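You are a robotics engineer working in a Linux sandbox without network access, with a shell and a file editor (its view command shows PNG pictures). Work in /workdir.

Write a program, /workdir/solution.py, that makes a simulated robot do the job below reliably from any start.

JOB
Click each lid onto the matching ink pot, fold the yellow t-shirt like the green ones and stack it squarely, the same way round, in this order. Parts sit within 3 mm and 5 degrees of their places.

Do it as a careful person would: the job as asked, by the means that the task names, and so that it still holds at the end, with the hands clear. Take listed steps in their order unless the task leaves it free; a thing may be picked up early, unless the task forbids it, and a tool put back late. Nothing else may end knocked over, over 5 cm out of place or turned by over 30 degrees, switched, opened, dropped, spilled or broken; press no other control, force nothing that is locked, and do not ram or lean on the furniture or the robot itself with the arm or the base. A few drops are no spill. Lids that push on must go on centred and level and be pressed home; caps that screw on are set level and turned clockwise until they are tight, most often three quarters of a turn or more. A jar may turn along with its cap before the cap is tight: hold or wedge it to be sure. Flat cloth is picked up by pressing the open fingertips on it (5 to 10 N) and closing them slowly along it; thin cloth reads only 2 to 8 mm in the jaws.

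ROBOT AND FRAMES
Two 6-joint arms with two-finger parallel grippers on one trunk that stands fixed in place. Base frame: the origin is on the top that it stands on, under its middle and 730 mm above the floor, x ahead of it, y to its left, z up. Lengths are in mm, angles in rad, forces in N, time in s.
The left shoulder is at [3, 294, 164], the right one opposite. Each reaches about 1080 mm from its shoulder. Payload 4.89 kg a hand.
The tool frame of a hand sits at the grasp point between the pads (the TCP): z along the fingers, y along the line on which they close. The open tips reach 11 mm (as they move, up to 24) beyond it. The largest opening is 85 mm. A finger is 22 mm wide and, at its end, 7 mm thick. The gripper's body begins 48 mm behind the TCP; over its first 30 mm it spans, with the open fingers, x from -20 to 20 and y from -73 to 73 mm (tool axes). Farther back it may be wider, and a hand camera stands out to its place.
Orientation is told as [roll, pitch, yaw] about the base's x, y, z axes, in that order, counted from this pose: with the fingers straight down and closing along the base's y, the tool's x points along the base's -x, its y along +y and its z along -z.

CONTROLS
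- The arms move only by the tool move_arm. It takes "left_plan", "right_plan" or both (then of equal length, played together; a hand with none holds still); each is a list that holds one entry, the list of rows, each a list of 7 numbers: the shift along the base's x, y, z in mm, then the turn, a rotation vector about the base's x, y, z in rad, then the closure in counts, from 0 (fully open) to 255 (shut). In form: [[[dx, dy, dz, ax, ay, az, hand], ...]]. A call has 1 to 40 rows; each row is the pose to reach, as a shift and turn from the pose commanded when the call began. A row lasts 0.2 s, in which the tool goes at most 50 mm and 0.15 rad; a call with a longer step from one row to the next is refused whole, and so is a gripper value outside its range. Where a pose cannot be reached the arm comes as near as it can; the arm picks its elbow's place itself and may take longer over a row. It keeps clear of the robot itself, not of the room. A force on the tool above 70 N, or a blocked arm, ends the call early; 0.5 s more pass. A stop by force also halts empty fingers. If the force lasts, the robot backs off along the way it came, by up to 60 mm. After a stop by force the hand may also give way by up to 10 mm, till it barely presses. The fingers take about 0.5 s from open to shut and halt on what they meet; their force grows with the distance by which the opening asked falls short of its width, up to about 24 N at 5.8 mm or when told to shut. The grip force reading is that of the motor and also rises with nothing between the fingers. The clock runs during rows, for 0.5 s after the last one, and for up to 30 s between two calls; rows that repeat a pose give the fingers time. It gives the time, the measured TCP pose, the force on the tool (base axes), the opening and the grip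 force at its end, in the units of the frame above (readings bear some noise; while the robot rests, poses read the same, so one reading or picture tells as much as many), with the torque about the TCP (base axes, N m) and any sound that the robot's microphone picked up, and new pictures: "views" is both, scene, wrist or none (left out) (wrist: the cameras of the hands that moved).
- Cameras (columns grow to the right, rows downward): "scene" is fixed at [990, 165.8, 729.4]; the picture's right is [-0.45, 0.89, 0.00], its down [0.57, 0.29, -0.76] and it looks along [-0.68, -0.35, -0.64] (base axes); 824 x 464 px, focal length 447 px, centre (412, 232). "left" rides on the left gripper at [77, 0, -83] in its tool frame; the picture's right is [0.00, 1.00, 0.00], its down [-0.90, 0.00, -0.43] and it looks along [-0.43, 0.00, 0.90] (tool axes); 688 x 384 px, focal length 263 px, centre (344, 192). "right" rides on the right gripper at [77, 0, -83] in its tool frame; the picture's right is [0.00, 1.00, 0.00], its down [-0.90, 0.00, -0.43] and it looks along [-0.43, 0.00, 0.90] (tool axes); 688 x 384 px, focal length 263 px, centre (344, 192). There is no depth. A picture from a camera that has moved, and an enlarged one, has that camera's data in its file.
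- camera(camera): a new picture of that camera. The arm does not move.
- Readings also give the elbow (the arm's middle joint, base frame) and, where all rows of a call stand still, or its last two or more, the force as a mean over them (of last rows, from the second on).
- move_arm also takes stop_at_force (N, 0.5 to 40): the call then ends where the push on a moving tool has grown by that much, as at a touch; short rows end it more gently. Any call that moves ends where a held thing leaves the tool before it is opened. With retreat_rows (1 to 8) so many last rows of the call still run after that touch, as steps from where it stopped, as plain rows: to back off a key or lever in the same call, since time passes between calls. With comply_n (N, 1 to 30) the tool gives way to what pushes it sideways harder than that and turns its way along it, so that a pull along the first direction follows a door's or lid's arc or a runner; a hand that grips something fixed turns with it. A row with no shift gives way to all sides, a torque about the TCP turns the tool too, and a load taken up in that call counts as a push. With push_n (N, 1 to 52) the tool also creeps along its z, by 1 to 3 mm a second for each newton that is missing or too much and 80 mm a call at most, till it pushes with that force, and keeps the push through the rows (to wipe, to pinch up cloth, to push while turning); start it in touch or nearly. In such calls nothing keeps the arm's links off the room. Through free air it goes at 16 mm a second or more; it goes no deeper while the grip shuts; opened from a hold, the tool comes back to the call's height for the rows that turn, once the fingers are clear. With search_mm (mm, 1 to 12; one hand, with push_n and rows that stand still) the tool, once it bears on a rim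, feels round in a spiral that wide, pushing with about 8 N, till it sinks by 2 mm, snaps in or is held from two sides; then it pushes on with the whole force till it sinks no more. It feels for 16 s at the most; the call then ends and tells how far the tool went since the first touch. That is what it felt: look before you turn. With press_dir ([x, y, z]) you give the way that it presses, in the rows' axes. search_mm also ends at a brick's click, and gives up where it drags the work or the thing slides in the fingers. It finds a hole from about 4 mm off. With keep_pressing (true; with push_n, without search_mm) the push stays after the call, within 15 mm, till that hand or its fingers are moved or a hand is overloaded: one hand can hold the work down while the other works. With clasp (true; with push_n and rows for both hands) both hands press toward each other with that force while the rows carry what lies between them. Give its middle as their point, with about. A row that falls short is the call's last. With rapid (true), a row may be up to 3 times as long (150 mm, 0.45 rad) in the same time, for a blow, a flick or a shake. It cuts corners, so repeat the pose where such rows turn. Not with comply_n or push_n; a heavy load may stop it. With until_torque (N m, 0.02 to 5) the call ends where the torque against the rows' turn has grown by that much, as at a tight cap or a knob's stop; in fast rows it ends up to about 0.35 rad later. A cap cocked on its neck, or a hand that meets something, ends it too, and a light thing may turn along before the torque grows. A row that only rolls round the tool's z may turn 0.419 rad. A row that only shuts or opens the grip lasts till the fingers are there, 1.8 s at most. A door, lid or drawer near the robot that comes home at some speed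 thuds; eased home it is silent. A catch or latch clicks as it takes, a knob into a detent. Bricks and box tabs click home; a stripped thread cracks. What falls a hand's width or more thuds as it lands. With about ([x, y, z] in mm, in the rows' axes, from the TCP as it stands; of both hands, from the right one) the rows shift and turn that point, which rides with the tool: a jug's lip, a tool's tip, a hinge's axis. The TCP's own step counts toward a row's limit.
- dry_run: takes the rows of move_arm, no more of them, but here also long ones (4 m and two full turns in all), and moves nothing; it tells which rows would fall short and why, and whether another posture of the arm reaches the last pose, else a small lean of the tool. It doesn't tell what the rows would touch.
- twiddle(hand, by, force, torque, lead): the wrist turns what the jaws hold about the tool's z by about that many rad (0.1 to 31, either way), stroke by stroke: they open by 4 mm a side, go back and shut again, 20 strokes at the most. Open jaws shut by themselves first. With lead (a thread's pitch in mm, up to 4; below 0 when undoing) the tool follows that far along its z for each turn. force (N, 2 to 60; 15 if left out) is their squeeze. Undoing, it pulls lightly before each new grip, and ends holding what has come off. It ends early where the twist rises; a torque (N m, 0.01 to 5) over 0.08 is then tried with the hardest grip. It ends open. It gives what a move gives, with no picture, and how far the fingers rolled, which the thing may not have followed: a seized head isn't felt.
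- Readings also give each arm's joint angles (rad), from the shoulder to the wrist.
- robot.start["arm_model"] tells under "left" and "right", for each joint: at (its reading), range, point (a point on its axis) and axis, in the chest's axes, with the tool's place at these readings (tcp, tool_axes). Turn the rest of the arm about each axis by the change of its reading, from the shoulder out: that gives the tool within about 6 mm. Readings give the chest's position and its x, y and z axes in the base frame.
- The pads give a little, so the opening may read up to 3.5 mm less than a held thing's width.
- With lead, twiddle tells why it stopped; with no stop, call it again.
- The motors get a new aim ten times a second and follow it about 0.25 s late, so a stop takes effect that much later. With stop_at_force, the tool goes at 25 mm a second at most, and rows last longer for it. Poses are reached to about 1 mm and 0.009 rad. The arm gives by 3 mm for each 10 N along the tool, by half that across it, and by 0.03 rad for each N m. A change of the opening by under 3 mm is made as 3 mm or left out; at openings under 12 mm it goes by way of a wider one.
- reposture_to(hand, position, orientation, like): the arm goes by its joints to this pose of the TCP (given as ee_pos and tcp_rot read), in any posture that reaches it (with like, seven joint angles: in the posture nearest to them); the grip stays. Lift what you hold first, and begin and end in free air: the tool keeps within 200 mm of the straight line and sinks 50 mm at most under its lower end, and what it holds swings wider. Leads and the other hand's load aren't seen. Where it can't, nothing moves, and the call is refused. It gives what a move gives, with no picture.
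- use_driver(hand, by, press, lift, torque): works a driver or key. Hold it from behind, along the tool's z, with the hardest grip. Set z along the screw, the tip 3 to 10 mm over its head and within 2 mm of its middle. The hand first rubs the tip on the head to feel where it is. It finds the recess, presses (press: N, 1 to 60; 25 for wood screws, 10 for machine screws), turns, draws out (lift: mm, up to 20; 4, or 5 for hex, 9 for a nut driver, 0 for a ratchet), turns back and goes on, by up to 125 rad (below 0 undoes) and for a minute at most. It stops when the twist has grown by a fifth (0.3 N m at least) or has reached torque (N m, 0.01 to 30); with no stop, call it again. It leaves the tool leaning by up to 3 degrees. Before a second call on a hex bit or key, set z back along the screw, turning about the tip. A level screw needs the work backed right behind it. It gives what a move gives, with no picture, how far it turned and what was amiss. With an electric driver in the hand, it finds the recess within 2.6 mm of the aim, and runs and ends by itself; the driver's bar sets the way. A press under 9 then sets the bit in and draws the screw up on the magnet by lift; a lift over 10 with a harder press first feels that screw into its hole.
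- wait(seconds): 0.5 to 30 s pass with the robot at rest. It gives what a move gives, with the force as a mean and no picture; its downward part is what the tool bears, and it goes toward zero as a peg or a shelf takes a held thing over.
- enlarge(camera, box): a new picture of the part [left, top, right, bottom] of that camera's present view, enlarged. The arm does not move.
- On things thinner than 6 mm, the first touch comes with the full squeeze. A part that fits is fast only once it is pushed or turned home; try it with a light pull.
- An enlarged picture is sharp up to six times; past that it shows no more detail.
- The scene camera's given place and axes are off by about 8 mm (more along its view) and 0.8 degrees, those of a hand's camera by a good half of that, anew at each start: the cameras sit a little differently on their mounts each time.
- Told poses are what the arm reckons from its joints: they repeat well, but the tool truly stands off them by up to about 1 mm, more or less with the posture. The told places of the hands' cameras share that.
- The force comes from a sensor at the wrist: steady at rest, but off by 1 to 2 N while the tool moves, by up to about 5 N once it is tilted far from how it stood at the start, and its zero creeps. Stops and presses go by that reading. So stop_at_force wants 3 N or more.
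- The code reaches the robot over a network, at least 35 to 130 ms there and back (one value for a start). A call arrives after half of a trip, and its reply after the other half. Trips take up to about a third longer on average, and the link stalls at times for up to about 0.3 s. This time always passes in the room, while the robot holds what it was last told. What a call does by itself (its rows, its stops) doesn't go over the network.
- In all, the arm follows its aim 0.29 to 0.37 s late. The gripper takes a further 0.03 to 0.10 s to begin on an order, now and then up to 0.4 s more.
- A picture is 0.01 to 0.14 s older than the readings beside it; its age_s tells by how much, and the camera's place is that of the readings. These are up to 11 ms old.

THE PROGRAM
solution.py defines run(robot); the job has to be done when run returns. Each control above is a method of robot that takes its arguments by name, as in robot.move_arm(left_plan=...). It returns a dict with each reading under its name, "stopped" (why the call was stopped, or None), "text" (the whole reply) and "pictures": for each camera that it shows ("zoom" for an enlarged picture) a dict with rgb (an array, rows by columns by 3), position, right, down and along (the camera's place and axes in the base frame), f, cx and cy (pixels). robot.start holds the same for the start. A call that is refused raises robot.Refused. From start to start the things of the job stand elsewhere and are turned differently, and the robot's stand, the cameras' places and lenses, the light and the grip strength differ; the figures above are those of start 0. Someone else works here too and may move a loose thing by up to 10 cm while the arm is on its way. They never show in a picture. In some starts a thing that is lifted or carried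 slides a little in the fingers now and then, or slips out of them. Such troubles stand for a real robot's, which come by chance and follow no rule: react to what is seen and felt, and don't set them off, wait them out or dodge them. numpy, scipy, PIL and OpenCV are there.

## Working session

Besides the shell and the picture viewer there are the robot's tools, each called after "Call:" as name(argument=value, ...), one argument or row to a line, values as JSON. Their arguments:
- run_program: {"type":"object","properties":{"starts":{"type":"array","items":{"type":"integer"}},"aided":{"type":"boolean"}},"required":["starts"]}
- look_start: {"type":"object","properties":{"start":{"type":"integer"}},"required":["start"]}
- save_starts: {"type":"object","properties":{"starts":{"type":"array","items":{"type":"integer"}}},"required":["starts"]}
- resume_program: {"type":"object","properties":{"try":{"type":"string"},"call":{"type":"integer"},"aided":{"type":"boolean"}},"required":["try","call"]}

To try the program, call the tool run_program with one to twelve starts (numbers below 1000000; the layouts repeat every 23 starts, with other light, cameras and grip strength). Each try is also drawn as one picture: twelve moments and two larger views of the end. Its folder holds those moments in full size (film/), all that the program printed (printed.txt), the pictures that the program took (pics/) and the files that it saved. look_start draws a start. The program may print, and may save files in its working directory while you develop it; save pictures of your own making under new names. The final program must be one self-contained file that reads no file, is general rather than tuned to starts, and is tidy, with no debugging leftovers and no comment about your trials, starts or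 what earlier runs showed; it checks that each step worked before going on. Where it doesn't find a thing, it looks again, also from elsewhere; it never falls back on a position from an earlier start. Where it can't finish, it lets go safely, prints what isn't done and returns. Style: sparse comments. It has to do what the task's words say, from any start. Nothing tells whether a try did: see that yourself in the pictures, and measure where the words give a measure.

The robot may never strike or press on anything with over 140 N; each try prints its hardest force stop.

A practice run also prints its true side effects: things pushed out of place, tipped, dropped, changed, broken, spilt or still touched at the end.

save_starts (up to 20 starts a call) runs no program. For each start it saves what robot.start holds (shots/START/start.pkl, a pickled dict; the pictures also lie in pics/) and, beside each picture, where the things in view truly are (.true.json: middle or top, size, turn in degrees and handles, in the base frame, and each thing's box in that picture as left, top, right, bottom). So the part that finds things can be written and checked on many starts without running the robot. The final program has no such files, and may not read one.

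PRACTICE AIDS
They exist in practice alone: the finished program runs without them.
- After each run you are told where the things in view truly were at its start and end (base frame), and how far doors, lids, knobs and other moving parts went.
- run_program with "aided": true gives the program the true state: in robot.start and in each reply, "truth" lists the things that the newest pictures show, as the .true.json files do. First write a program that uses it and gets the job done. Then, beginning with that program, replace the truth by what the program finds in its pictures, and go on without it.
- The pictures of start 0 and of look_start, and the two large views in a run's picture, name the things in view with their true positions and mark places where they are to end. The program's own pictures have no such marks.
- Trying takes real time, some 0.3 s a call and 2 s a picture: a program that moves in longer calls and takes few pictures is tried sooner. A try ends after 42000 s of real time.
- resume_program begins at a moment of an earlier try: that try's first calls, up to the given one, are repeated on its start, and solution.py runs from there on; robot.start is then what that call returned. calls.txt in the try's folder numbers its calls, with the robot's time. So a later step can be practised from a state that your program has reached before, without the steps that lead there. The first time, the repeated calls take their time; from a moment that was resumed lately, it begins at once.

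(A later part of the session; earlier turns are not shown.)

```bash
cd /workdir; cat src/a_geo.py src/d_see.py
```

```text
import re
from functools import partial

import cv2
import numpy as np
from scipy import ndimage
from scipy.optimize import least_squares, linear_sum_assignment
from scipy.spatial.transform import Rotation
from scipy.stats import theilslopes

HANDS = ("left", "right")
OTHER = {"left": "right", "right": "left"}
Z = np.array([0.0, 0.0, 1.0])
DOWN = np.diag([-1.0, 1.0, -1.0])
CAM_AT = np.array([77.0, 0.0, -83.0])
CAM_TILT = 0.4435


class Unfinished(Exception):
    pass


# ---------------------------------------------------------------- geometry

def norm(v):
    return np.linalg.norm(v, axis=-1)


def dot(a, b):
    return (a * b).sum(-1)


def unit(v):
    v = np.asarray(v, float)
    return v / np.maximum(norm(v), 1e-9)[..., None]


def wrap(a, period=2 * np.pi):
    return (a + period / 2) % period - period / 2


def at(p, z):
    return np.array([p[0], p[1], z], float)


def heading(v):
    return float(np.arctan2(v[1], v[0]))


def level(angle):
    return np.array([np.cos(angle), np.sin(angle), 0.0])


def turn(v):
    return Rotation.from_rotvec(v).as_matrix()


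def rotvec(m):
    return Rotation.from_matrix(m).as_rotvec()


def tool(yaw=0.0, pitch=0.0, roll=0.0):
    return Rotation.from_euler("xyz", [roll, pitch, yaw]).as_matrix() @ DOWN


def lean(r, toward, angle):
    """The tool tipped so that its fingers point more toward a level direction."""
    return turn(unit(np.cross(at(toward, 0), Z)) * angle) @ r


def tip_to(normal):
    """The smallest rotation that takes the vertical to a direction."""
    x, y, z = normal
    return np.array([[1 - x * x / (1 + z), -x * y / (1 + z), x], [-x * y / (1 + z), 1 - y * y / (1 + z), y], [-x, -y, z]])


def counts(width):
    return float(np.clip(255 * (1 - width / 85.0), 0, 255))


def project(pic, points):
    d = np.asarray(points, float) - pic["position"]
    u = np.stack([d @ pic["right"], d @ pic["down"]], -1) / np.maximum(d @ pic["along"], 1e-3)[..., None]
    return pic["f"] * u * (1 + pic["bend"] * np.minimum(dot(u, u), 3))[..., None] + [pic["cx"], pic["cy"]]


def on_plane(pic, pixels, z):
    u = seen = (np.asarray(pixels, float) - [pic["cx"], pic["cy"]]) / pic["f"]
    for _ in range(3):
        u = seen / (1 + pic["bend"] * np.minimum(dot(u, u), 3))[..., None]
    d = pic["along"] + u[..., :1] * pic["right"] + u[..., 1:] * pic["down"]
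    return pic["position"] + d * (z - pic["position"][2]) / np.minimum(d[..., 2:], -1e-6)


def corrected(pic, error):
    """A picture's camera data, put right for how the camera sits on its mount and for its lens."""
    axes = np.stack([pic["right"], pic["down"], pic["along"]], 1)
    right, down, along = (axes @ turn(error[3:6])).T
    return {**pic, "position": pic["position"] + axes @ error[:3], "right": right, "down": down, "along": along,
            "f": pic["f"] * (1 + error[6]), "bend": pic.get("bend", 0.0) + error[7]}


# ---------------------------------------------------------------- the arms' shape

UPPER, FORE, OFFSET, WRIST, FLANGE = 425.0, 392.2, 134.0, 100.0, 242.0
BASES = {"left": np.array([60.0, 420.0, 164.0]), "right": np.array([60.0, -420.0, 164.0])}
SIDE = {"left": -1.0, "right": 1.0}
LIMITS = np.array([[-2.92, -1.6, 0.2, -1.1, 0.3, -2.98], [2.92, 1.9, 2.8, 4.7, 2.85, 2.98]])
# base, shoulder, upper arm, elbow, forearm, three wrist links, knuckles, camera, fingers
RADII = np.array([66.0, 62, 52, 58, 42, 44, 42, 46, 34, 24, 18])
MAST = (np.array([[0, 0, 0], [0, 0, 0], [-60, 0, 75]], float), np.array([[0, 0, 1200], [0, 0, 45], [35, 0, 75]], float),
        np.array([18.0, 42, 32]))
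PARKING = (-2.8, -2.1, -1.4, -0.7, 0.0, 0.7)
MAST_ROOM = np.array([15.0, 15, 30, 18, 18, 15, 15, 15, 15, 15])[:, None]


def joints(hand, p, r):
    """Joint angles for tool poses; NaN where a pose is out of reach."""
    side, z = SIDE[hand], r[..., 2]
    w = p - FLANGE * z - BASES[hand]
    with np.errstate(invalid="ignore"):
        base = wrap(np.arctan2(w[..., 1], w[..., 0]) - side * np.arcsin(OFFSET / norm(w[..., :2])))
        out = np.stack([np.cos(base), np.sin(base), 0 * base], -1)
        across = np.cross(Z, out)
        link = unit(np.cross(z, across))
        u, v = dot(w - WRIST * link, out), w[..., 2] - WRIST * link[..., 2]
        elbow = np.arccos((u * u + v * v - UPPER ** 2 - FORE ** 2) / (2 * UPPER * FORE))
        shoulder = np.arctan2(u, v) - np.arctan2(FORE * np.sin(elbow), UPPER + FORE * np.cos(elbow))
        bend = 1.8 + wrap(shoulder + elbow - np.arctan2(dot(link, out), link[..., 2]) + np.pi / 2 - 1.8)
        swing = np.arccos(np.clip(side * dot(z, across), -1, 1))
    roll = np.arctan2(dot(link, r[..., 1]), -dot(link, r[..., 0]))
    return np.stack([side * base, shoulder, elbow, bend, swing, side * roll], -1)


def limbs(hand, q):
    """For rows of joint angles: the TCP, the tool axes and the arm as capsules (ends, ends, radii)."""
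    side = SIDE[hand]
    base, shoulder, elbow, bend, swing, roll = np.atleast_2d(q).T[..., None]
    out = np.concatenate([np.cos(base), side * np.sin(base), 0 * base], -1)
    n = side * np.cross(Z, out)

    def aim(angle):
        return np.sin(angle) * out + np.cos(angle) * Z

    foot = BASES[hand] + 0 * out
    knee = foot + UPPER * aim(shoulder)
    wrist = knee + FORE * aim(shoulder + elbow)
    link = aim(shoulder + elbow - bend + np.pi / 2)
    z = np.cos(swing) * n + np.sin(swing) * side * np.cross(n, link)
    x = -np.cos(roll) * link - side * np.sin(roll) * np.cross(z, link)
    y = np.cross(z, x)
    centre = wrist + OFFSET * n + WRIST * link
    p = centre + FLANGE * z
    ends = [(foot - 150 * Z, foot + 15 * Z), (foot + 40 * n, foot + 160 * n), (foot + 138 * n, knee + 138 * n),
            (knee + 20 * n, knee + 150 * n), (knee + 7 * n, wrist + 7 * n), (wrist - 10 * n, wrist + 130 * n),
            (wrist + OFFSET * n - 15 * link, centre), (centre - 20 * z, p - 110 * z),
            (p - 35 * y - 70 * z, p + 35 * y - 70 * z), (p - 50 * x - 100 * z, p + 80 * x - 100 * z),
            (p - 50 * z, p + 5 * z)]
    first, second = (np.stack(e, 1) for e in zip(*ends))
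    return p, np.stack([x, y, z], -1), (first, second, RADII)


def part(capsules, which):
    return capsules[0][..., which, :], capsules[1][..., which, :], capsules[2][which]


def gaps(first, second):
    """Distances between the surfaces of every capsule of one set and every capsule of another."""
    a, b = (e[..., :, None, :] for e in first[:2])
    c, d = (e[..., None, :, :] for e in second[:2])
    u, v, w = b - a, d - c, a - c
    uu, vv, uv, uw, vw = dot(u, u), dot(v, v), dot(u, v), dot(u, w), dot(v, w)
    s = np.clip((uv * vw - vv * uw) / (uu * vv - uv ** 2 + 1e-6), 0, 1)
    t = np.clip((uv * s + vw) / vv, 0, 1)
    s = np.clip((uv * t - uw) / uu, 0, 1)
    return norm(w + s[..., None] * u - t[..., None] * v) - first[2][:, None] - second[2]


def lowest(body):
    return np.minimum(body[0], body[1])[:, 3:, 2] - RADII[3:]


def room(hand, q, other=None, floor=None):
    """Spare clearance of each row of joint angles, in mm; below zero the posture is not to be used."""
    q = np.atleast_2d(q)
    body = limbs(hand, q)[2]
    fixed = part(limbs(OTHER[hand], np.zeros(6))[2], [0])
    spare = [300 * np.minimum(q - LIMITS[0], LIMITS[1] - q),
             gaps(part(body, slice(7, None)), part(body, slice(0, 3))) - 50,
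             gaps(part(body, [8, 9]), part(body, [4])) - [[42], [15]],
             gaps(part(body, [4, 5, 6]), part(body, [0, 1])) - 42,
             gaps(part(body, slice(1, None)), MAST) - MAST_ROOM,
             gaps(part(body, slice(1, None)), fixed if other is None else limbs(OTHER[hand], other)[2]) - 24]
    spare.append(lowest(body)[:, :-1] - 8 if floor is None else lowest(body) - floor)
    spare.append(UPPER * np.sin(q[:, 1]) + FORE * np.sin(q[:, 1] + q[:, 2])
                 + WRIST * np.cos(q[:, 1] + q[:, 2] - q[:, 3]) - 60)
    return np.nan_to_num(np.min([s.reshape(len(q), -1).min(1) for s in spare], 0), nan=-999.0)


def parked(angle):
    return np.array([angle, -0.35, 1.2, 0.85, np.pi / 2, 0.0])


def between(first, second, step=45.0, spin=0.14):
    """Poses along the straight way from one pose to another, without the first."""
    (p0, r0), (p1, r1) = first, second
    w = rotvec(r1 @ r0.T)
    n = int(np.ceil(max(norm(p1 - p0) / step, norm(w) / spin, 1)))
    f = np.arange(1, n + 1)[:, None] / n
    return p0 + f * (p1 - p0), turn(f * w) @ r0


def free_way(hand, start, goal, other):
    """Poses that lead from start to goal clear of the robot and above the things on the table, or None."""
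    q0, q1 = joints(hand, *start), joints(hand, *goal)
    ends = np.array([q0, q1])
    if np.isnan(q1).any():
        return None
    if np.isnan(q0).any():
        return between(start, goal)
    floor = min(lowest(limbs(hand, ends)[2]).min() - 25, 130)
    need = min(room(hand, ends, other).min() - 3, 8)

    def clear(q):
        return np.abs(np.diff(q, axis=0)).max() < 0.2 and room(hand, q, other, floor).min() >= need

    def line(a, b):
        return np.linspace(a, b, int(np.abs(b - a).max() / 0.025) + 2)

    ways = [np.vstack([q0, joints(hand, *between(start, goal, 10.0, 0.03))]), line(q0, q1)]
    q = next((w for w in ways if clear(w)), None)
    rng = np.random.default_rng(0)
    for spread in np.linspace(0.1, 0.9, 12):
        if q is not None:
            break
        middle = (q0 + q1) / 2
        via = middle + (parked(0) - middle) * rng.random((150, 1)) * [0, 1, 1, 1, 1, 0] + rng.normal(0, spread, (150, 6))
        via = via[room(hand, via, other, floor) > need]
        via = via[np.argsort(norm(via - q0) + norm(via - q1))][:30]
        leave = [v for v in via if clear(line(q0, v))][:8]
        enter = [v for v in via if clear(line(v, q1))][:8]
        pairs = sorted(((a, b) for a in leave for b in enter),
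                       key=lambda ab: norm(ab[0] - q0) + norm(ab[1] - ab[0]) + norm(q1 - ab[1]))
        q = next((np.vstack([line(q0, a), line(a, b), line(b, q1)]) for a, b in pairs if clear(line(a, b))), None)
    if q is None:
        return None
    p, r, _ = limbs(hand, q)
    rows = [0]
    for i in range(2, len(q)):
        if norm(p[i] - p[rows[-1]]) > 47 or norm(rotvec(r[i] @ r[rows[-1]].T)) > 0.142:
            rows.append(i - 1)
    rows = rows[1:] + [len(q) - 1]
    return p[rows], r[rows]


# ---------------------------------------------------------------- moving and looking

class Arms:
    def __init__(self, robot):
        self.robot, self.last = robot, robot.start
        self.grip = {h: counts(self.width(h)) for h in HANDS}
        self.aim = {h: self.pose(h) for h in HANDS}
        self.mount = {camera: np.zeros(8) for camera in (*HANDS, "scene")}
        self.short, self.refused, self.sounds = False, [], []

    def pos(self, hand):
        return np.array(self.last[hand + "_ee_pos"], float)

    def rot(self, hand):
        return tool(*self.last[hand + "_tcp_rot"][::-1])

    def pose(self, hand):
        return self.pos(hand), self.rot(hand)

    def angles(self, hand):
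        return np.delete(self.last[hand + "_joint angles"], 2)

    def width(self, hand):
        return self.last[hand + "_grip_width"]

    def force(self, hand):
        return np.array(self.last[hand + "_force"], float)

    def heard(self, sound):
        return any(sound in line for line in self.sounds)

    def rows(self, hand, path):
        p0, r0 = self.aim[hand]
        return [[[*map(float, p - p0), *map(float, rotvec(r @ r0.T)), float(g)] for p, r, g in path]]

    def possible(self, paths):
        """Whether the arms can follow some rows from where they stand; a posture that they can't take is noted."""
        text = self.robot.dry_run(**{hand + "_plan": self.rows(hand, path) for hand, path in paths.items()})["text"]
        short = re.findall(r"(left|right) hand would fall short: row (\d+)", text)
        short and say('dry', text[:330])  # dev
        self.refused += [(hand, np.nan_to_num(joints(hand, *paths[hand][int(row) - 1][:2]))) for hand, row in short]
        return not short

    def follow(self, paths, **options):
        """Plays one (position, axes, grip) a row for each hand named; true if all rows were played."""
        n = max(len(path) for path in paths.values())
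        for first in range(0, n, 40):
            plans = {}
            for hand, path in paths.items():
                path = (list(path) + [path[-1]] * (n - len(path)))[first:first + 40]
                plans[hand + "_plan"] = self.rows(hand, path)
                *self.aim[hand], self.grip[hand] = path[-1]
            self.last = self.robot.move_arm(**plans, **options)
            self.short = "out of reach" in self.last["text"]
            self.sounds += [line for line in self.last["text"].splitlines() if line.startswith("heard")]
            ended = self.short or bool(self.last["stopped"])
            for hand in paths:
                if f"{hand} hand out of reach" in self.last["text"]:
                    self.refused.append((hand, np.nan_to_num(joints(hand, *self.aim[hand]))))
                p, r = self.pose(hand)
                force = self.force(hand)
                if ended or "push_n" in options or norm(p - self.aim[hand][0]) > 4 + 0.5 * norm(force):
                    self.aim[hand] = (p - 0.2 * force - 0.15 * (force @ r[:, 2]) * r[:, 2], r)
            if ended:
                return False
        return True

    def route(self, goals, step=45.0, spin=0.14):
        """Rows for straight moves in step; goals maps a hand to a list of (position, axes, grip), None keeping one."""
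        paths = {h: [] for h in goals}
        now = {h: (*self.aim[h], self.grip[h]) for h in goals}
        for k in range(max(len(way) for way in goals.values())):
            legs = {}
            for h, way in goals.items():
                goal = (*way[min(k, len(way) - 1)], None, None)
                legs[h] = [now[h][i] if goal[i] is None else goal[i] for i in range(3)]
            n = max(len(between(now[h][:2], legs[h][:2], step, spin)[0]) for h in goals)
            for h, (p, r, g) in legs.items():
                p0, r0, _ = now[h]
                w = rotvec(r @ r0.T)
                paths[h] += [(p0 + (p - p0) * i / n, turn(w * i / n) @ r0, g) for i in range(1, n + 1)]
                now[h] = (p, r, g)
        return paths

    def go(self, hand, *way, step=45.0, **options):
        return self.follow(self.route({hand: way}, step), **options)

    def travel(self, hand, p, r, grip=None):
        """Goes through free air, parking the other arm where it is in the way."""
        other = OTHER[hand]
        for _ in range(3):
            way = None
            if room(hand, joints(hand, p, r), self.angles(other))[0] > -8:
                way = free_way(hand, self.aim[hand], (p, r), self.angles(other))
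            if way is None:
                self.make_way(hand, joints(hand, p, r)[None])
                way = free_way(hand, self.aim[hand], (p, r), self.angles(other))
            if way is None:
                return False
            if self.follow({hand: [(*pose, self.grip[hand] if grip is None else grip) for pose in zip(*way)]}):
< truncated lines 356-421 >
...0.25) ** 2)
        return costs.min(0), costs.argmin(0)

    def enter(self, hand, p, r, parking, grip=None):
        """Goes to a pose that rate() has approved, the other arm parked as it asked."""
        goals = {hand: (p, r, grip)}
        if parking:
            spot, axes, _ = limbs(OTHER[hand], parked(PARKING[parking - 1]))
            goals = {OTHER[hand]: (spot[0], axes[0], None), **goals}
        return self.travel_both(goals)

    def view(self, target, distance, hands=HANDS, slant=0.0, side=0.0, spin=None, radius=0.0):
        """Aims a hand's camera at a target, if it can from straight above or at a slant; gives the hand or None.

        With a radius, so much around the target is kept clear of the arms and of the opened fingers."""
        tips = [tip_to(Z * np.cos(slant) + level(side) * np.sin(slant))]
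        tips += [tip_to(Z * np.cos(a) + level(b) * np.sin(a)) for a in (0.25, 0.5, 0.75) for b in np.arange(8) * np.pi / 4]
        yaws = np.arange(12) * np.pi / 6
        r = np.array([tip @ tool(yaw, CAM_TILT - 0.15 * (radius > 0)) for tip in tips for yaw in yaws])
        back = np.repeat([tip[:, 2] for tip in tips], len(yaws), 0)
        p = target + distance * back - r @ CAM_AT
        wish = 4 * norm(back - back[0]) + (0 if spin is None else 0.7 * np.tile(np.abs(wrap(yaws - spin)), len(tips)))
        targets = [target] + [target + radius * level(a) for a in yaws if radius]
        choices = []
        for rank, hand in enumerate(hands):
            cost, parking = self.rate(hand, p[:, None], r[:, None], targets)
            cost = cost + wish + 0.5 * rank
            choices += [(cost[i], hand, i, parking[i]) for i in np.argsort(cost)[:3] if np.isfinite(cost[i])]
        for _, hand, i, parking in sorted(choices):
            if self.enter(hand, p[i], r[i], parking, 0.0 if radius else None):
                return hand
        return None

    def picture(self, camera, box=None):
        if box is None:
            pic = self.robot.camera(camera=camera)["pictures"][camera]
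        else:
            pic = self.robot.enlarge(camera=camera, box=[int(v) for v in box])["pictures"]["zoom"]
        return corrected(pic, self.mount[camera])

    def close_up(self, hand, target, half):
        """An enlarged picture of what lies within some mm of a point."""
        p, r = self.pose(hand)
        lens = {"position": p + r @ CAM_AT, "right": r[:, 1], "along": r @ [-np.sin(CAM_TILT), 0, np.cos(CAM_TILT)],
                "down": r @ [-np.cos(CAM_TILT), 0, -np.sin(CAM_TILT)], "f": 263.0, "cx": 344.0, "cy": 192.0}
        lens = corrected(lens, self.mount[hand])
        size = np.clip(263 * half / max((target - lens["position"]) @ lens["along"], 50), 32, 192) * np.array([688 / 384, 1])
        middle = np.clip(project(lens, target), size, [688, 384] - size)
        return self.picture(hand, np.round([*(middle - size), *(middle + size)]))


# ---------------------------------------------------------------- seeing cloth

CELL = 2.0


class Patch:
    """A region of the table, as a mask over a level grid."""

    def __init__(self, mask, grid, rgb, seen):
        self.mask, self.grid, self.rgb = mask, grid, rgb
        self.cut = CELL * (ndimage.binary_dilation(mask) & ~mask & ~ndimage.binary_erosion(seen)).sum()
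        self.points = grid[mask]
        self.area = len(self.points) * CELL ** 2
        self.middle = self.points.mean(0)
        cells = max(cv2.findContours(mask.astype(np.uint8), cv2.RETR_EXTERNAL, cv2.CHAIN_APPROX_NONE)[0], key=len)[:, 0]
        self.outline = grid[cells[:, 1], cells[:, 0]]
        self.depths = CELL * (ndimage.distance_transform_edt(mask) - ndimage.distance_transform_edt(~mask))

    def read(self, image, points):
        cells = np.moveaxis((np.asarray(points)[..., :2] - self.grid[0, 0, :2]) / CELL, -1, 0)
        return ndimage.map_coordinates(image, cells.reshape(2, -1), order=1, mode="nearest").reshape(cells.shape[1:])

    def depth(self, points):
        """How far points lie inside the outline."""
        return self.read(self.depths, points)

    def tips(self, radius=36.0):
        """The corners and lobes of the outline, as (tip, outward direction, how far it stands out)."""
        near = norm(self.outline[:, None] - self.points[None, ::3]) < radius
        inward = (near @ self.points[::3]) / near.sum(1)[:, None] - self.outline
        sharp = ndimage.gaussian_filter1d(0.5 - near.sum(1) * 3 * CELL ** 2 / (np.pi * radius ** 2), 2, mode="wrap")
        peaks = np.flatnonzero((sharp == ndimage.maximum_filter1d(sharp, 25, mode="wrap")) & (sharp > 0.09))
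        return [(self.outline[k], -unit(inward[k]), sharp[k]) for k in peaks]


def blob(mask, seed, size=3):
    """The part of a mask that hangs together with a cell, without threads and holes."""
    labels = ndimage.label(cv2.morphologyEx(mask.astype(np.uint8), cv2.MORPH_OPEN, np.ones((size, size))))[0]
    return ndimage.binary_fill_holes((labels == labels[seed]) & (labels > 0))


def from_above(pic, middle, half, z):
    """A picture laid on a level grid: the grid, its colours, their logarithms, and where it is seen."""
    grid = plan_grid(middle, (half, half), CELL, z)
    pixels = project(pic, grid)
    rgb = sample(pic["rgb"], pixels)
    logs = np.moveaxis(np.log(cv2.GaussianBlur(rgb.astype(np.float32), None, 0.7) + 8), -1, 0)
    seen = inside(pic, pixels, 1)
    if "robot" in pic:
        seen &= sample(pic["robot"], pixels) == 0
    return grid, rgb, logs, seen


def find_shirt(pic, middle, half=480, z=5.0):
    """The yellow shirt in a picture, or None."""
    grid, rgb, (r, g, b), seen = from_above(pic, middle, half, z)
    glare = np.minimum(0.56 + (rgb @ [0, 1, -0.78] - 116) / 70, 0.9)
    yellow = np.where(rgb[..., 0] > 246, glare, g - b - 1.2 * np.abs(r - g - 0.15)) * seen
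    broad = cv2.GaussianBlur(np.clip(yellow, 0.25, 1), None, 9)
    seed = np.unravel_index(broad.argmax(), broad.shape)
    if broad[seed] < 0.5:
        return None
    mask = yellow > 0.66 * np.median(yellow[broad > 0.85 * broad[seed]])
    mask = blob(cv2.morphologyEx(mask.astype(np.uint8), cv2.MORPH_CLOSE, np.ones((3, 3))), seed)
    return Patch(mask, grid, rgb, seen) if mask.sum() * CELL ** 2 > 12000 else None


def rectangle(points):
    """The smallest rectangle round some points: its middle, the direction of its long side, its length and width."""
    middle, size, angle = cv2.minAreaRect(points[:, :2].astype(np.float32))
    return at(middle, 0), np.radians(angle + 90 * (size[1] > size[0])), max(size), min(size)


def find_mat(pic, middle=(480, -230), half=560):
    """The green cutting mat in a picture, or None."""
    grid, rgb, (r, g, b), seen = from_above(pic, middle, half, 0.0)
    green = cv2.medianBlur(np.minimum(g - r, 3 * (g - b) + 0.3).astype(np.float32), 5) * seen
    broad = cv2.GaussianBlur(np.clip(green, 0, 1), None, 25)
    seed = np.unravel_index(broad.argmax(), broad.shape)
    mask = blob(green > 0.55 * broad[seed], seed, 7)
    return Patch(mask, grid, rgb, seen) if broad[seed] > 0.2 and mask.sum() * CELL ** 2 > 90000 else None


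def find_edges(pic, axes, near):
    """The far edges of the mat, which is about so far ahead along some axes, and of the table: their axes and distances."""
    best = (-1.0,)
    for skew in np.arange(-0.05, 0.051, 0.005):
        lie = Lie(axes.spot(0, near), axes.angle + skew)
        across, ahead = np.meshgrid(np.arange(-250, 251, 4.0), np.arange(-45, 126, 1.0))
        pixels = project(pic, lie.spot(across, ahead))
        seen = inside(pic, pixels, 2) & (sample(pic["robot"], pixels) == 0)
        change = ndimage.gaussian_filter(np.log(sample(pic["rgb"], pixels) + 8.0), (1.5, 3, 0), (1, 0, 0))
        mat, step = ((np.minimum(x, 0.05) * seen).sum(1) / np.maximum(seen.sum(1), 30)
                     for x in (np.maximum(change[..., 0] - change[..., 1], 0), norm(change)))
        k = mat[:90].argmax()
        j = k + 11 + step[k + 11:k + 75].argmax()
        best = max(best, (mat[k] + step[j], lie.angle, near + ahead[k, 0], near + ahead[j, 0]))
    return best[1:]


class Pile:
    """The folded shirts: their axes, from their middle toward their fold, and their size."""

    def __init__(self, patch, pattern, top):
        middle, angle, *_ = rectangle(patch.outline)
        angle += np.pi * ((pattern - middle) @ level(angle) < 0)
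        lie, self.length, self.width = box_of(patch, Lie(middle, angle))
        self.lie, self.top, self.cut = Lie(lie.spot(0, self.length / 2), lie.angle), top, patch.cut

    def distance(self, points):
        u, v = (np.abs(x) - size / 2 for x, size in zip(self.lie.local(points), (self.width, self.length)))
        return np.hypot(np.maximum(u, 0), np.maximum(v, 0)) + np.minimum(np.maximum(u, v), 0)


def find_pile(pic, middle, half, top):
    """The pile of pale green shirts in a picture, or None."""
    grid, rgb, (r, g, b), seen = from_above(pic, middle, half, top)
    green = cv2.medianBlur(g - r, 3)
    usable = seen & (cv2.medianBlur(g - b, 5) > 0)
    broad = cv2.GaussianBlur(((green > 0) & (green < 0.26) & usable).astype(np.float32), None, 18)
    own = np.median(green[broad > 0.85 * broad.max()])
    pale = (green > own - 0.17) & (green < own + 0.12) & usable
    mask = blob(pale, np.unravel_index((broad * pale).argmax(), broad.shape), 7)
    if broad.max() < 0.6 or not 15000 < mask.sum() * CELL ** 2 < 60000:
        return None
    hull = cv2.fillConvexPoly(np.zeros(mask.shape, np.uint8), cv2.convexHull(np.argwhere(mask)[:, ::-1]), 1) > 0
    pattern = ndimage.binary_erosion(hull, iterations=6) & (green > own + 0.08)
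    return Pile(Patch(hull, grid, rgb, seen), at(grid[pattern if pattern.any() else hull].mean(0), 0), top)


def extent(values, where, at_about):
    """The least and the greatest of the values that lie nearest to some line."""
    off = np.abs(where - at_about)
    near = values[off < off.min() + 3]
    return near.min(), near.max()


def centred(cells, lie, rows):
    """Axes turned and shifted onto the middle line of some rows of cells, and the width of these."""
    across, down = lie.local(cells)
    sides = np.array([extent(across, down, row) for row in rows])
    slope, offset, *_ = theilslopes(sides.mean(1), rows, method="joint")
    return Lie(lie.spot(offset, 0.0), lie.angle + np.arctan(slope)), np.median(np.diff(sides)) + CELL


def box_of(patch, lie):
    """The axes, from the middle of its upper end, the length and the width of an oblong that lies roughly along some axes."""
    cells = patch.points * [1, 1, 0]
    for _ in range(2):
        down = lie.local(cells)[1]
        lie, width = centred(cells, lie, np.linspace(down.min() + 45, down.max() - 35, 12))
    across, down = lie.local(patch.outline * [1, 1, 0])
    upper = down[np.abs(across) < 60].min() - CELL / 2
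    lower = np.median(down[(np.abs(across) < 70) & (down > down.max() - 40)]) + CELL / 2
    return Lie(lie.spot(0, upper), lie.angle), lower - upper, width


SHAPE = np.array([(44, -8), (130, 32), (228, 115), (180, 185), (158, 172), (160, 435)], float)
CUFF, HEM = SHAPE[2], SHAPE[5]


class Lie:
    """A shirt's own axes: across from its middle line, and down from its neck toward its hem."""

    def __init__(self, neck, angle):
        self.neck, self.angle, self.down, self.left = at(neck, 0), angle, level(angle), level(angle + np.pi / 2)

    def spot(self, across, down):
        return self.neck + np.multiply.outer(across, self.left) + np.multiply.outer(down, self.down)

    def local(self, points):
        return (points - self.neck) @ self.left, (points - self.neck) @ self.down


class Body:
    """The lower end of the shirt, found as a U in its outline, and the marks that can be told from it."""

    def __init__(self, shirt):
        across, up = np.meshgrid(np.arange(-196, 197, 4.0), np.arange(-36, 181, 4.0))
        depth = np.minimum(HEM[0] - 3 - np.abs(across), up)
        inner, outer = (depth > 2) & (depth < 30), depth < -6
        template = (inner / inner.sum() - outer / outer.sum()).astype(np.float32)
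        x, y = np.meshgrid(np.arange(-360, 361, 4.0), np.arange(-360, 361, 4.0))
        self.fit = -1.0
        for angle in np.arange(90) * np.pi / 45:
            grid = Lie(shirt.middle, angle).spot(x, -y)
            match = cv2.matchTemplate((shirt.depth(grid) > 0).astype(np.float32), template, cv2.TM_CCORR)
            row, column = np.unravel_index(match.argmax(), match.shape)
            if match[row, column] > self.fit:
                self.fit, lie = match[row, column], Lie(grid[row + 9, column + 49] - HEM[1] * level(angle), angle)
        edge, cells = shirt.outline * [1, 1, 0], shirt.points * [1, 1, 0]
        self.hidden = np.inf
        if self.fit > 0.8:
            lie = centred(cells, lie, np.linspace(235, 385, 10))[0]
            across, down = lie.local(cells)
            ends = np.array([extent(down, across, u) for u in (-125, -85, -44, 44, 85, 125)])
            lie = Lie(lie.spot(0, np.median(ends[:, 1]) - HEM[1]), lie.angle)
            missing = ends[:, 0] - np.median(ends[:, 1]) + HEM[1] - np.interp([125, 85, 44, 44, 85, 125], *SHAPE[:2].T)
            self.hidden = missing.max() - np.clip(missing.min(), 0, 22)
            self.top = missing.max() - 8
        across, down = lie.local(edge)
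        self.hem = {s: edge[np.argmax(s * across + down - 999 * (s * across > HEM[0] + 30))] for s in (1, -1)}
        self.cuff = {s: edge[np.argmax(s * across - 0.25 * down - 999 * (down > 260))] for s in (1, -1)}
        self.lie, self.shirt, self.span = lie, shirt, (self.cuff[1] - self.cuff[-1]) @ lie.left
        r, g, b = np.log(shirt.rgb[shirt.depths > 8] + 8.0).T
        self.print = CELL ** 2 * ((g - r > np.median(g - r) + 0.14) & (r < np.median(r) - 0.1)).sum()


FINGER = np.array([(215, 228), (254, 228), (254, 275), (225, 358), (180, 384), (0, 384), (0, 365), (40, 332), (125, 315), (170, 270)])


def robot_pixels(arms, camera, pic):
    """The pixels of a camera's whole picture that show the robot."""
    mask = np.zeros(pic["rgb"].shape[:2], np.uint8)
    if camera in HANDS:
        cv2.fillPoly(mask, [FINGER.astype(np.int32), ([688, 0] + [-1, 1] * FINGER).astype(np.int32)], 1)
    bodies = [part(limbs(h, arms.angles(h))[2], slice(0, 7 if h == camera else None)) for h in HANDS]
    for first, second, radii in [(a[0], b[0], r) for a, b, r in bodies] + [MAST]:
        for a, b, radius in zip(first, second, radii):
            for centre in np.linspace(a, b, int(norm(b - a) / 15) + 2):
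                ray = unit(centre - pic["position"])
                u = unit(np.cross(ray, pic["right"] + 0.3 * pic["down"]))
                rim = centre + 1.1 * radius * np.array([np.cos(t) * u + np.sin(t) * np.cross(ray, u) for t in np.arange(10) * np.pi / 5])
                if ((rim - pic["position"]) @ pic["along"]).min() > 15:
                    cv2.fillConvexPoly(mask, project(pic, rim).astype(np.int32), 1)
    return mask
```

```bash
cd /workdir; sed -n 350,425p src/a_geo.py; cat src/e_hands.py
```

```text
            if way is None:
                self.make_way(hand, joints(hand, p, r)[None])
                way = free_way(hand, self.aim[hand], (p, r), self.angles(other))
            if way is None:
                return False
            if self.follow({hand: [(*pose, self.grip[hand] if grip is None else grip) for pose in zip(*way)]}):
                return True
            if not self.short:
                return False
            self.go(hand, (self.pos(hand) + 50 * Z,))
        return False

    def travel_both(self, goals):
        """Brings the hands to their (position, axes, grip), at once where their ways stay apart."""
        if len(goals) == 2:
            ways = {h: free_way(h, self.aim[h], goal[:2], None) for h, goal in goals.items()}
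            if all(way is not None for way in ways.values()):
                n = max(len(way[0]) for way in ways.values())
                q = {h: joints(h, *way)[np.minimum(np.arange(n), len(way[0]) - 1)] for h, way in ways.items()}
                apart = gaps(limbs("left", q["left"])[2], limbs("right", q["right"])[2]).min((1, 2))
                if apart.min() > min(60, apart[0] - 5, apart[-1] - 5) and self.follow(
                        {h: [(*pose, self.grip[h] if goals[h][2] is None else goals[h][2]) for pose in zip(*way)]
                         for h, way in ways.items()}):
                    return True
        order = sorted(goals, key=lambda h: -room(h, joints(h, *goals[h][:2]), self.angles(OTHER[h]))[0])
        for hand in order * 2:
            if norm(self.aim[hand][0] - goals[hand][0]) > 3 or norm(rotvec(self.aim[hand][1] @ goals[hand][1].T)) > 0.03 or goals[hand][2] not in (None, self.grip[hand]):
                if not self.travel(hand, *goals[hand]):
                    return False
        return True

    def make_way(self, hand, q):
        """Parks the other arm where it leaves most room for these postures."""
        other = OTHER[hand]
        now = self.angles(other)

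        def merit(angle):
            return min(room(hand, q, parked(angle)).min(), 40) - 3 * abs(angle - now[0])

        for angle in sorted(PARKING, key=merit, reverse=True)[:3]:
            p, r, _ = limbs(other, parked(angle))
            way = free_way(other, self.aim[other], (p[0], r[0]), self.angles(hand))
            if way is not None:
                return self.follow({other: [(*pose, self.grip[other]) for pose in zip(*way)]})
        return False

    def rate(self, hand, p, r, targets=None):
        """Costs of choices, each a row of poses, with the other arm where it stands or parked.

        With targets, the hand's camera has to see the first of them from the first pose, and should see the rest."""
        q = joints(hand, p, np.broadcast_to(r, p.shape + (3,)))
        costs = np.full((1 + len(PARKING), len(q)), np.inf)
        fit = room(hand, q.reshape(-1, 6)).reshape(len(q), -1).min(1) > -6
        if not fit.any():
            return costs[0], costs[0]
        q = q[fit]
        if targets is not None:
            tcp, axes, body = limbs(hand, q[:, 0])
            ends = np.atleast_2d(targets) + 40 * Z
            sight = (*np.broadcast_arrays((tcp + axes @ CAM_AT)[:, None], ends), np.full(len(ends), 25.0))
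            own = np.minimum(gaps(sight, part(body, slice(0, 6))).min(2), gaps(sight, MAST).min(2))
        for k, other in enumerate([self.angles(OTHER[hand])] + [parked(a) for a in PARKING]):
            spare = room(hand, q.reshape(-1, 6), other).reshape(len(q), -1).min(1)
            cost = 0.4 * (k > 0)
            if targets is not None:
                clear = np.minimum(own, gaps(sight, limbs(OTHER[hand], other)[2]).min(2))
                spare = np.minimum(spare, clear[:, 0])
                cost = cost + 12 * np.clip(-clear / 25, 0, 1).mean(1)
            costs[k, fit] = np.where(spare > -6, (np.maximum(20 - spare, 0) / 12) ** 2, np.inf) + cost
        costs[:, fit] += 0.06 * np.abs(q[:, 0] - self.angles(hand)).sum(1)
        for angles in (angles for which, angles in self.refused if which == hand):
            costs[:, fit] += 5 * np.exp(-(norm(q - angles).min(1) / 0.25) ** 2)
        return costs.min(0), costs.argmin(0)

    def enter(self, hand, p, r, parking, grip=None):
        """Goes to a pose that rate() has approved, the other arm parked as it asked."""


# ---------------------------------------------------------------- handling cloth
# A stop on a hand's way is (x, y, z, facing, tilt): where the fingertips are, the direction along which they close,
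# and how far the fingers point back against that direction.
# A style is (flip, pitch at the pinch, pitch afterwards, share of the tilt that is made).

LEANS = (0, -0.3, 0.3, -0.6, 0.6, -0.85, 0.85)
STYLES = np.array([(flip, a, b, share) for flip in (0, 1) for a in LEANS for b in LEANS for share in (1, 0.5, 0, -0.5)
                   if abs(a - b) < 0.7])


def stop(point, z, facing, tilt=0.0):
    return np.array([point[0], point[1], z, facing, tilt], float)


def arc(start, end, facing, rise, z, tilt):
    """The stops that take an edge over a crease."""
    return [stop(start + (end - start) * (1 - np.cos(np.pi * u)) / 2, rise * np.sin(np.pi * u) + z * u, facing, tilt * u)
            for u in np.linspace(0, 1, 7)]


def along(stops, steps):
    return np.stack([np.interp(steps, np.arange(len(stops)), column) for column in np.transpose(stops)], 1)


def cloth_poses(stops, flip, pitch, share):
    """Tool poses for stops; a pitch above zero points the fingers to the right of the facing."""
    stops = np.asarray(stops, float)
    facing, tilt, pitch, flip = np.broadcast_arrays(stops[..., 3], stops[..., 4] * share, pitch, flip)
    euler = np.stack([-pitch, -tilt, facing - np.pi / 2], -1).reshape(-1, 3)
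    r = Rotation.from_euler("yxz", euler).as_matrix().reshape(facing.shape + (3, 3)) @ DOWN
    corner = np.clip(pitch / 0.3, -1, 1)[..., None] * 6 * r[..., 0]
    p = stops[..., :3] - TIP_SHUT * r[..., 2] - corner + 5 * np.abs(np.sin(pitch))[..., None] * Z
    return p, r * np.where(flip[..., None, None] > 0, [-1.0, -1.0, 1.0], 1.0)


def jaw_shift(r, facing, width, sweep):
    """How a hand has to stand off when open, so that its lower tip keeps its height and, with sweep, one tip its place."""
    shorter = (TIP_SHUT + 32.4 - np.sqrt(57 ** 2 - (width / 2 - 6) ** 2)) * r[:, 2]
    ahead = width / 2 * r[:, 1] * np.sign(r[:, 1] @ level(facing))
    return at(shorter - sweep * ahead, shorter[2] + abs(ahead[2]))


def style_costs(hand, stops, inward, strict, things):
    """For each style, the joint angles along a way that begins with a pinch, and what it costs."""
    steps = np.arange(0, len(stops) - 0.9, 0.5)
    pitch = STYLES[:, 1:2] + (STYLES[:, 2:3] - STYLES[:, 1:2]) * np.clip((steps - 1) / min(3, len(stops) - 3), 0, 1)
    q = joints(hand, *cloth_poses(along(stops, steps), STYLES[:, :1], pitch, STYLES[:, 3:]))
    wish = 4 * STYLES[:, 1] ** 2 + 2 * (STYLES[:, 2] - inward) ** 2 + strict * (1 - STYLES[:, 3]) ** 2
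    cost = np.full(len(STYLES), np.inf)
    fit = (np.nan_to_num(np.abs(np.diff(q, axis=1)).max((1, 2)), nan=9) < 2.2) & (wish < 12)
    fit &= (np.minimum(q - LIMITS[0], LIMITS[1] - q) > -0.02).all((1, 2))
    if fit.any():
        rows = q[fit].reshape(-1, 6)
        spare = np.minimum(room(hand, rows), gaps(part(limbs(hand, rows)[2], slice(4, -1)), things).min((1, 2)) - 4)
        spare = spare.reshape(fit.sum(), -1).min(1)
        cost[fit] = np.where(spare > -4, (np.maximum(20 - spare, 0) / 12) ** 2, np.inf)
    return q, cost + wish


class Pinch:
    """One or both hands on the cloth, from the choice of their postures to letting go."""

    def __init__(self, arms, ways, things, opening=38.0, sweep=1.0, inward=0.0, strict=2.0, slide=40.0):
        self.arms, self.ways, self.hands = arms, {h: np.array(way) for h, way in ways.items()}, list(ways)
        self.opening, self.sweep, self.slide = opening, sweep, slide
        self.cost, self.style, self.parking, self.now, self.gone = np.inf, {}, None, {}, 0
        found = {}
        for hand, way in self.ways.items():
            toward = self.ways.get(OTHER[hand], way)[-1, :2] - way[-1, :2]
            above = way[0] + [*(-sweep * opening / 2 * level(way[0, 3])[:2]), 80, 0, 0]
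            after = way[-1] + [*(1.2 * slide * np.sign(way[-1, 4]) * level(way[-1, 3])[:2]), 80, 0, 0]
            side = np.sign(toward @ level(way[-1, 3] - np.pi / 2)[:2])
            q, cost = style_costs(hand, np.vstack([above, way, after]), inward * side, strict, things)
            for angles in (angles for which, angles in arms.refused if which == hand):
                cost = cost + 5 * np.exp(-(np.nan_to_num(norm(q - angles), nan=9).min(1) / 0.25) ** 2)
            cost = cost + 0.05 * np.nan_to_num(np.abs(q[:, 0] - arms.angles(hand)).sum(1))
            found[hand] = [(cost[k], k, q[k]) for k in np.argsort(cost)[:36] if np.isfinite(cost[k])]
            if not found[hand]:
                return
        hand, other = self.hands[0], OTHER[self.hands[0]]
        partners = found.get(other, [(0, None, arms.angles(other))] + [(0.4, a, parked(a)) for a in PARKING])
        first = [(cost, k, part(limbs(hand, q)[2], slice(1, None))) for cost, k, q in found[hand]]
        second = [(cost, k, limbs(other, q)[2]) for cost, k, q in partners]
        for (a, k, body), (b, j, beside) in sorted(((a, b) for a in first for b in second), key=lambda ab: ab[0][0] + ab[1][0]):
            if a + b >= self.cost:
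                break
            spare = gaps(body, beside).min() - 24
            cost = a + b + (max(20 - spare, 0) / 12) ** 2
            if spare > -4 and cost < self.cost:
                self.cost, self.style = cost, {hand: STYLES[k]}
                if other in ways:
                    self.style[other] = STYLES[j]
                else:
                    self.parking = j

    def poses(self, hand, stops, gone):
        flip, pitch, later, share = self.style[hand]
        pitch = pitch + (later - pitch) * np.clip(gone / min(3, len(self.ways[hand]) - 1), 0, 1)
        return cloth_poses(stops, flip, pitch, share)

    def opened(self, hand, width):
        p, r = self.poses(hand, self.ways[hand][0], 0)
        return p + jaw_shift(r, self.ways[hand][0, 3], width, self.sweep), r, counts(width)

    def approach(self):
        """Brings the open hands over their places; true if the arms can go the whole way from there."""
        arms = self.arms
        low = {h: self.opened(h, self.opening) for h in self.hands}
        above = {h: (p + 75 * Z, r, grip) for h, (p, r, grip) in low.items()}
        if self.parking is not None:
            spot, axes, _ = limbs(OTHER[self.hands[0]], parked(self.parking))
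            above[OTHER[self.hands[0]]] = (spot[0], axes[0], None)
        if not arms.travel_both(above):
            return False
        steps = np.arange(0, len(self.ways[self.hands[0]]) - 0.9, 0.5)
        return arms.possible({h: [low[h], *((*pose, 255.0) for pose in zip(*self.poses(h, along(way, steps), steps)))]
                              for h, way in self.ways.items()})

    def take(self, push=7.0, depth=8.0):
        """Presses the open fingertips on the cloth and shuts them along it; true if every hand holds some."""
        arms = self.arms
        widths = np.r_[self.opening, np.linspace(self.opening, 0, int(np.ceil(self.opening / 11)) + 1), 0]
        rows = {h: [self.opened(h, width) for width in widths] for h in self.hands}
        self.now = {h: self.ways[h][0] for h in self.hands}
        if arms.follow(arms.route({h: [(rows[h][0][0] + (depth + z) * Z,) for z in (18, 0)] for h in self.hands}, 30)):
            grips = [counts(self.opening)] + [grip for *_, grip in rows[self.hands[0]]]
            arms.follow({h: [(p + depth * Z, r, grip) for (p, r, _), grip in zip(path, grips)] for h, path in rows.items()},
                        push_n=push, press_dir=[0.0, 0.0, -1.0])
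        say('pinch', {h: (self.style[h], self.tips(h), arms.width(h)) for h in self.hands}, odd(arms.last))  # dev
        return self.holding()

    def holding(self):
        return all(1.0 < self.arms.width(h) < 30 and self.arms.grip[h] > 250 for h in self.hands)

    def move(self, ways=None, step=40.0, ramp=3, **options):
        """Goes through stops, by default the planned ones, easing in and out; true if the cloth is still held."""
        ways = {h: np.vstack([self.now[h], self.ways[h][1:] if ways is None else ways[h]]) for h in self.hands}
        count = len(ways[self.hands[0]])
        fine = np.linspace(0, count - 1, 8 * count - 7)
        legs = []
        for hand, way in ways.items():
            p, r = self.poses(hand, along(way, fine), self.gone + fine)
            legs += [norm(np.diff(p, axis=0)) / step, norm(rotvec(r[1:] @ r[:-1].transpose(0, 2, 1))) / 0.135]
        clock = np.r_[0, np.cumsum(np.max(legs, 0) + 1e-6)]
        n = 1
        while (pace := np.minimum(np.minimum(np.arange(n) + 1, n - np.arange(n)) / ramp, 1)).sum() < clock[-1]:
            n += 1
        steps = np.interp(np.cumsum(pace) / pace.sum() * clock[-1], clock, fine)
        rows = {h: [(*pose, 255.0) for pose in zip(*self.poses(h, along(way, steps), self.gone + steps))] for h, way in ways.items()}
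        lead = self.arms.route({h: [path[0]] for h, path in rows.items()})
        done = self.arms.follow({h: lead[h] + path[1:] for h, path in rows.items()}, **options)
        self.gone += count - 1
        self.now = {h: way[-1] if done else stop(self.tips(h), self.tips(h)[2], *way[-1, 3:]) for h, way in ways.items()}
        say('move', done, {h: (self.tips(h), self.arms.width(h), self.arms.force(h)) for h in self.hands}, odd(self.arms.last))  # dev
        return done and self.holding()

    def tips(self, hand):
        p, r = self.arms.pose(hand)
        flip, _, pitch, _ = self.style[hand]
        return p + TIP_SHUT * r[:, 2] + (1 - 2 * flip) * np.clip(pitch / 0.3, -1, 1) * 6 * r[:, 0]

    def release(self, opening=26.0, floor=0.0):
        """Opens, and draws the lower finger out from under the cloth."""
        arms, ways = self.arms, {}
        for hand, (*_, facing, tilt) in self.now.items():
            p, r = arms.aim[hand]
            low = (p + TIP_SHUT * r[:, 2])[2] - (opening / 2 + 7) * abs(r[2, 1]) - 11 * abs(r[2, 0])
            p = p + max(0.0, floor + 2 - low) * Z
            away = self.slide * np.sign(tilt) * level(facing)
            ways[hand] = [(p, r, counts(opening)), (p, r), (p + away + 0.15 * self.slide * Z, r), (p + away + 70 * Z, r)]
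        if ways:
            arms.follow(arms.route(ways, 25))
        self.now = {}

    def brush(self, opening=30.0, length=55.0):
        """Opens, and strokes the pinched edge outward."""
        ways = {}
        for hand, (*_, facing, _) in self.now.items():
            p, r = self.arms.aim[hand]
            p, away = p + jaw_shift(r, facing, opening, -1), length * level(facing)
            ways[hand] = [(p, r, counts(opening)), (p, r), (p + away, r), (p + 1.1 * away + 70 * Z, r)]
        self.arms.follow(self.arms.route(ways, 11))
        self.now = {}


def pinch(arms, things, *ways, **options):
    """The better way to share one or two ways between the hands."""
    orders = [(h,) for h in HANDS] if len(ways) == 1 else [HANDS, HANDS[::-1]]
    return min((Pinch(arms, dict(zip(order, ways)), things, **options) for order in orders), key=lambda choice: choice.cost)
```

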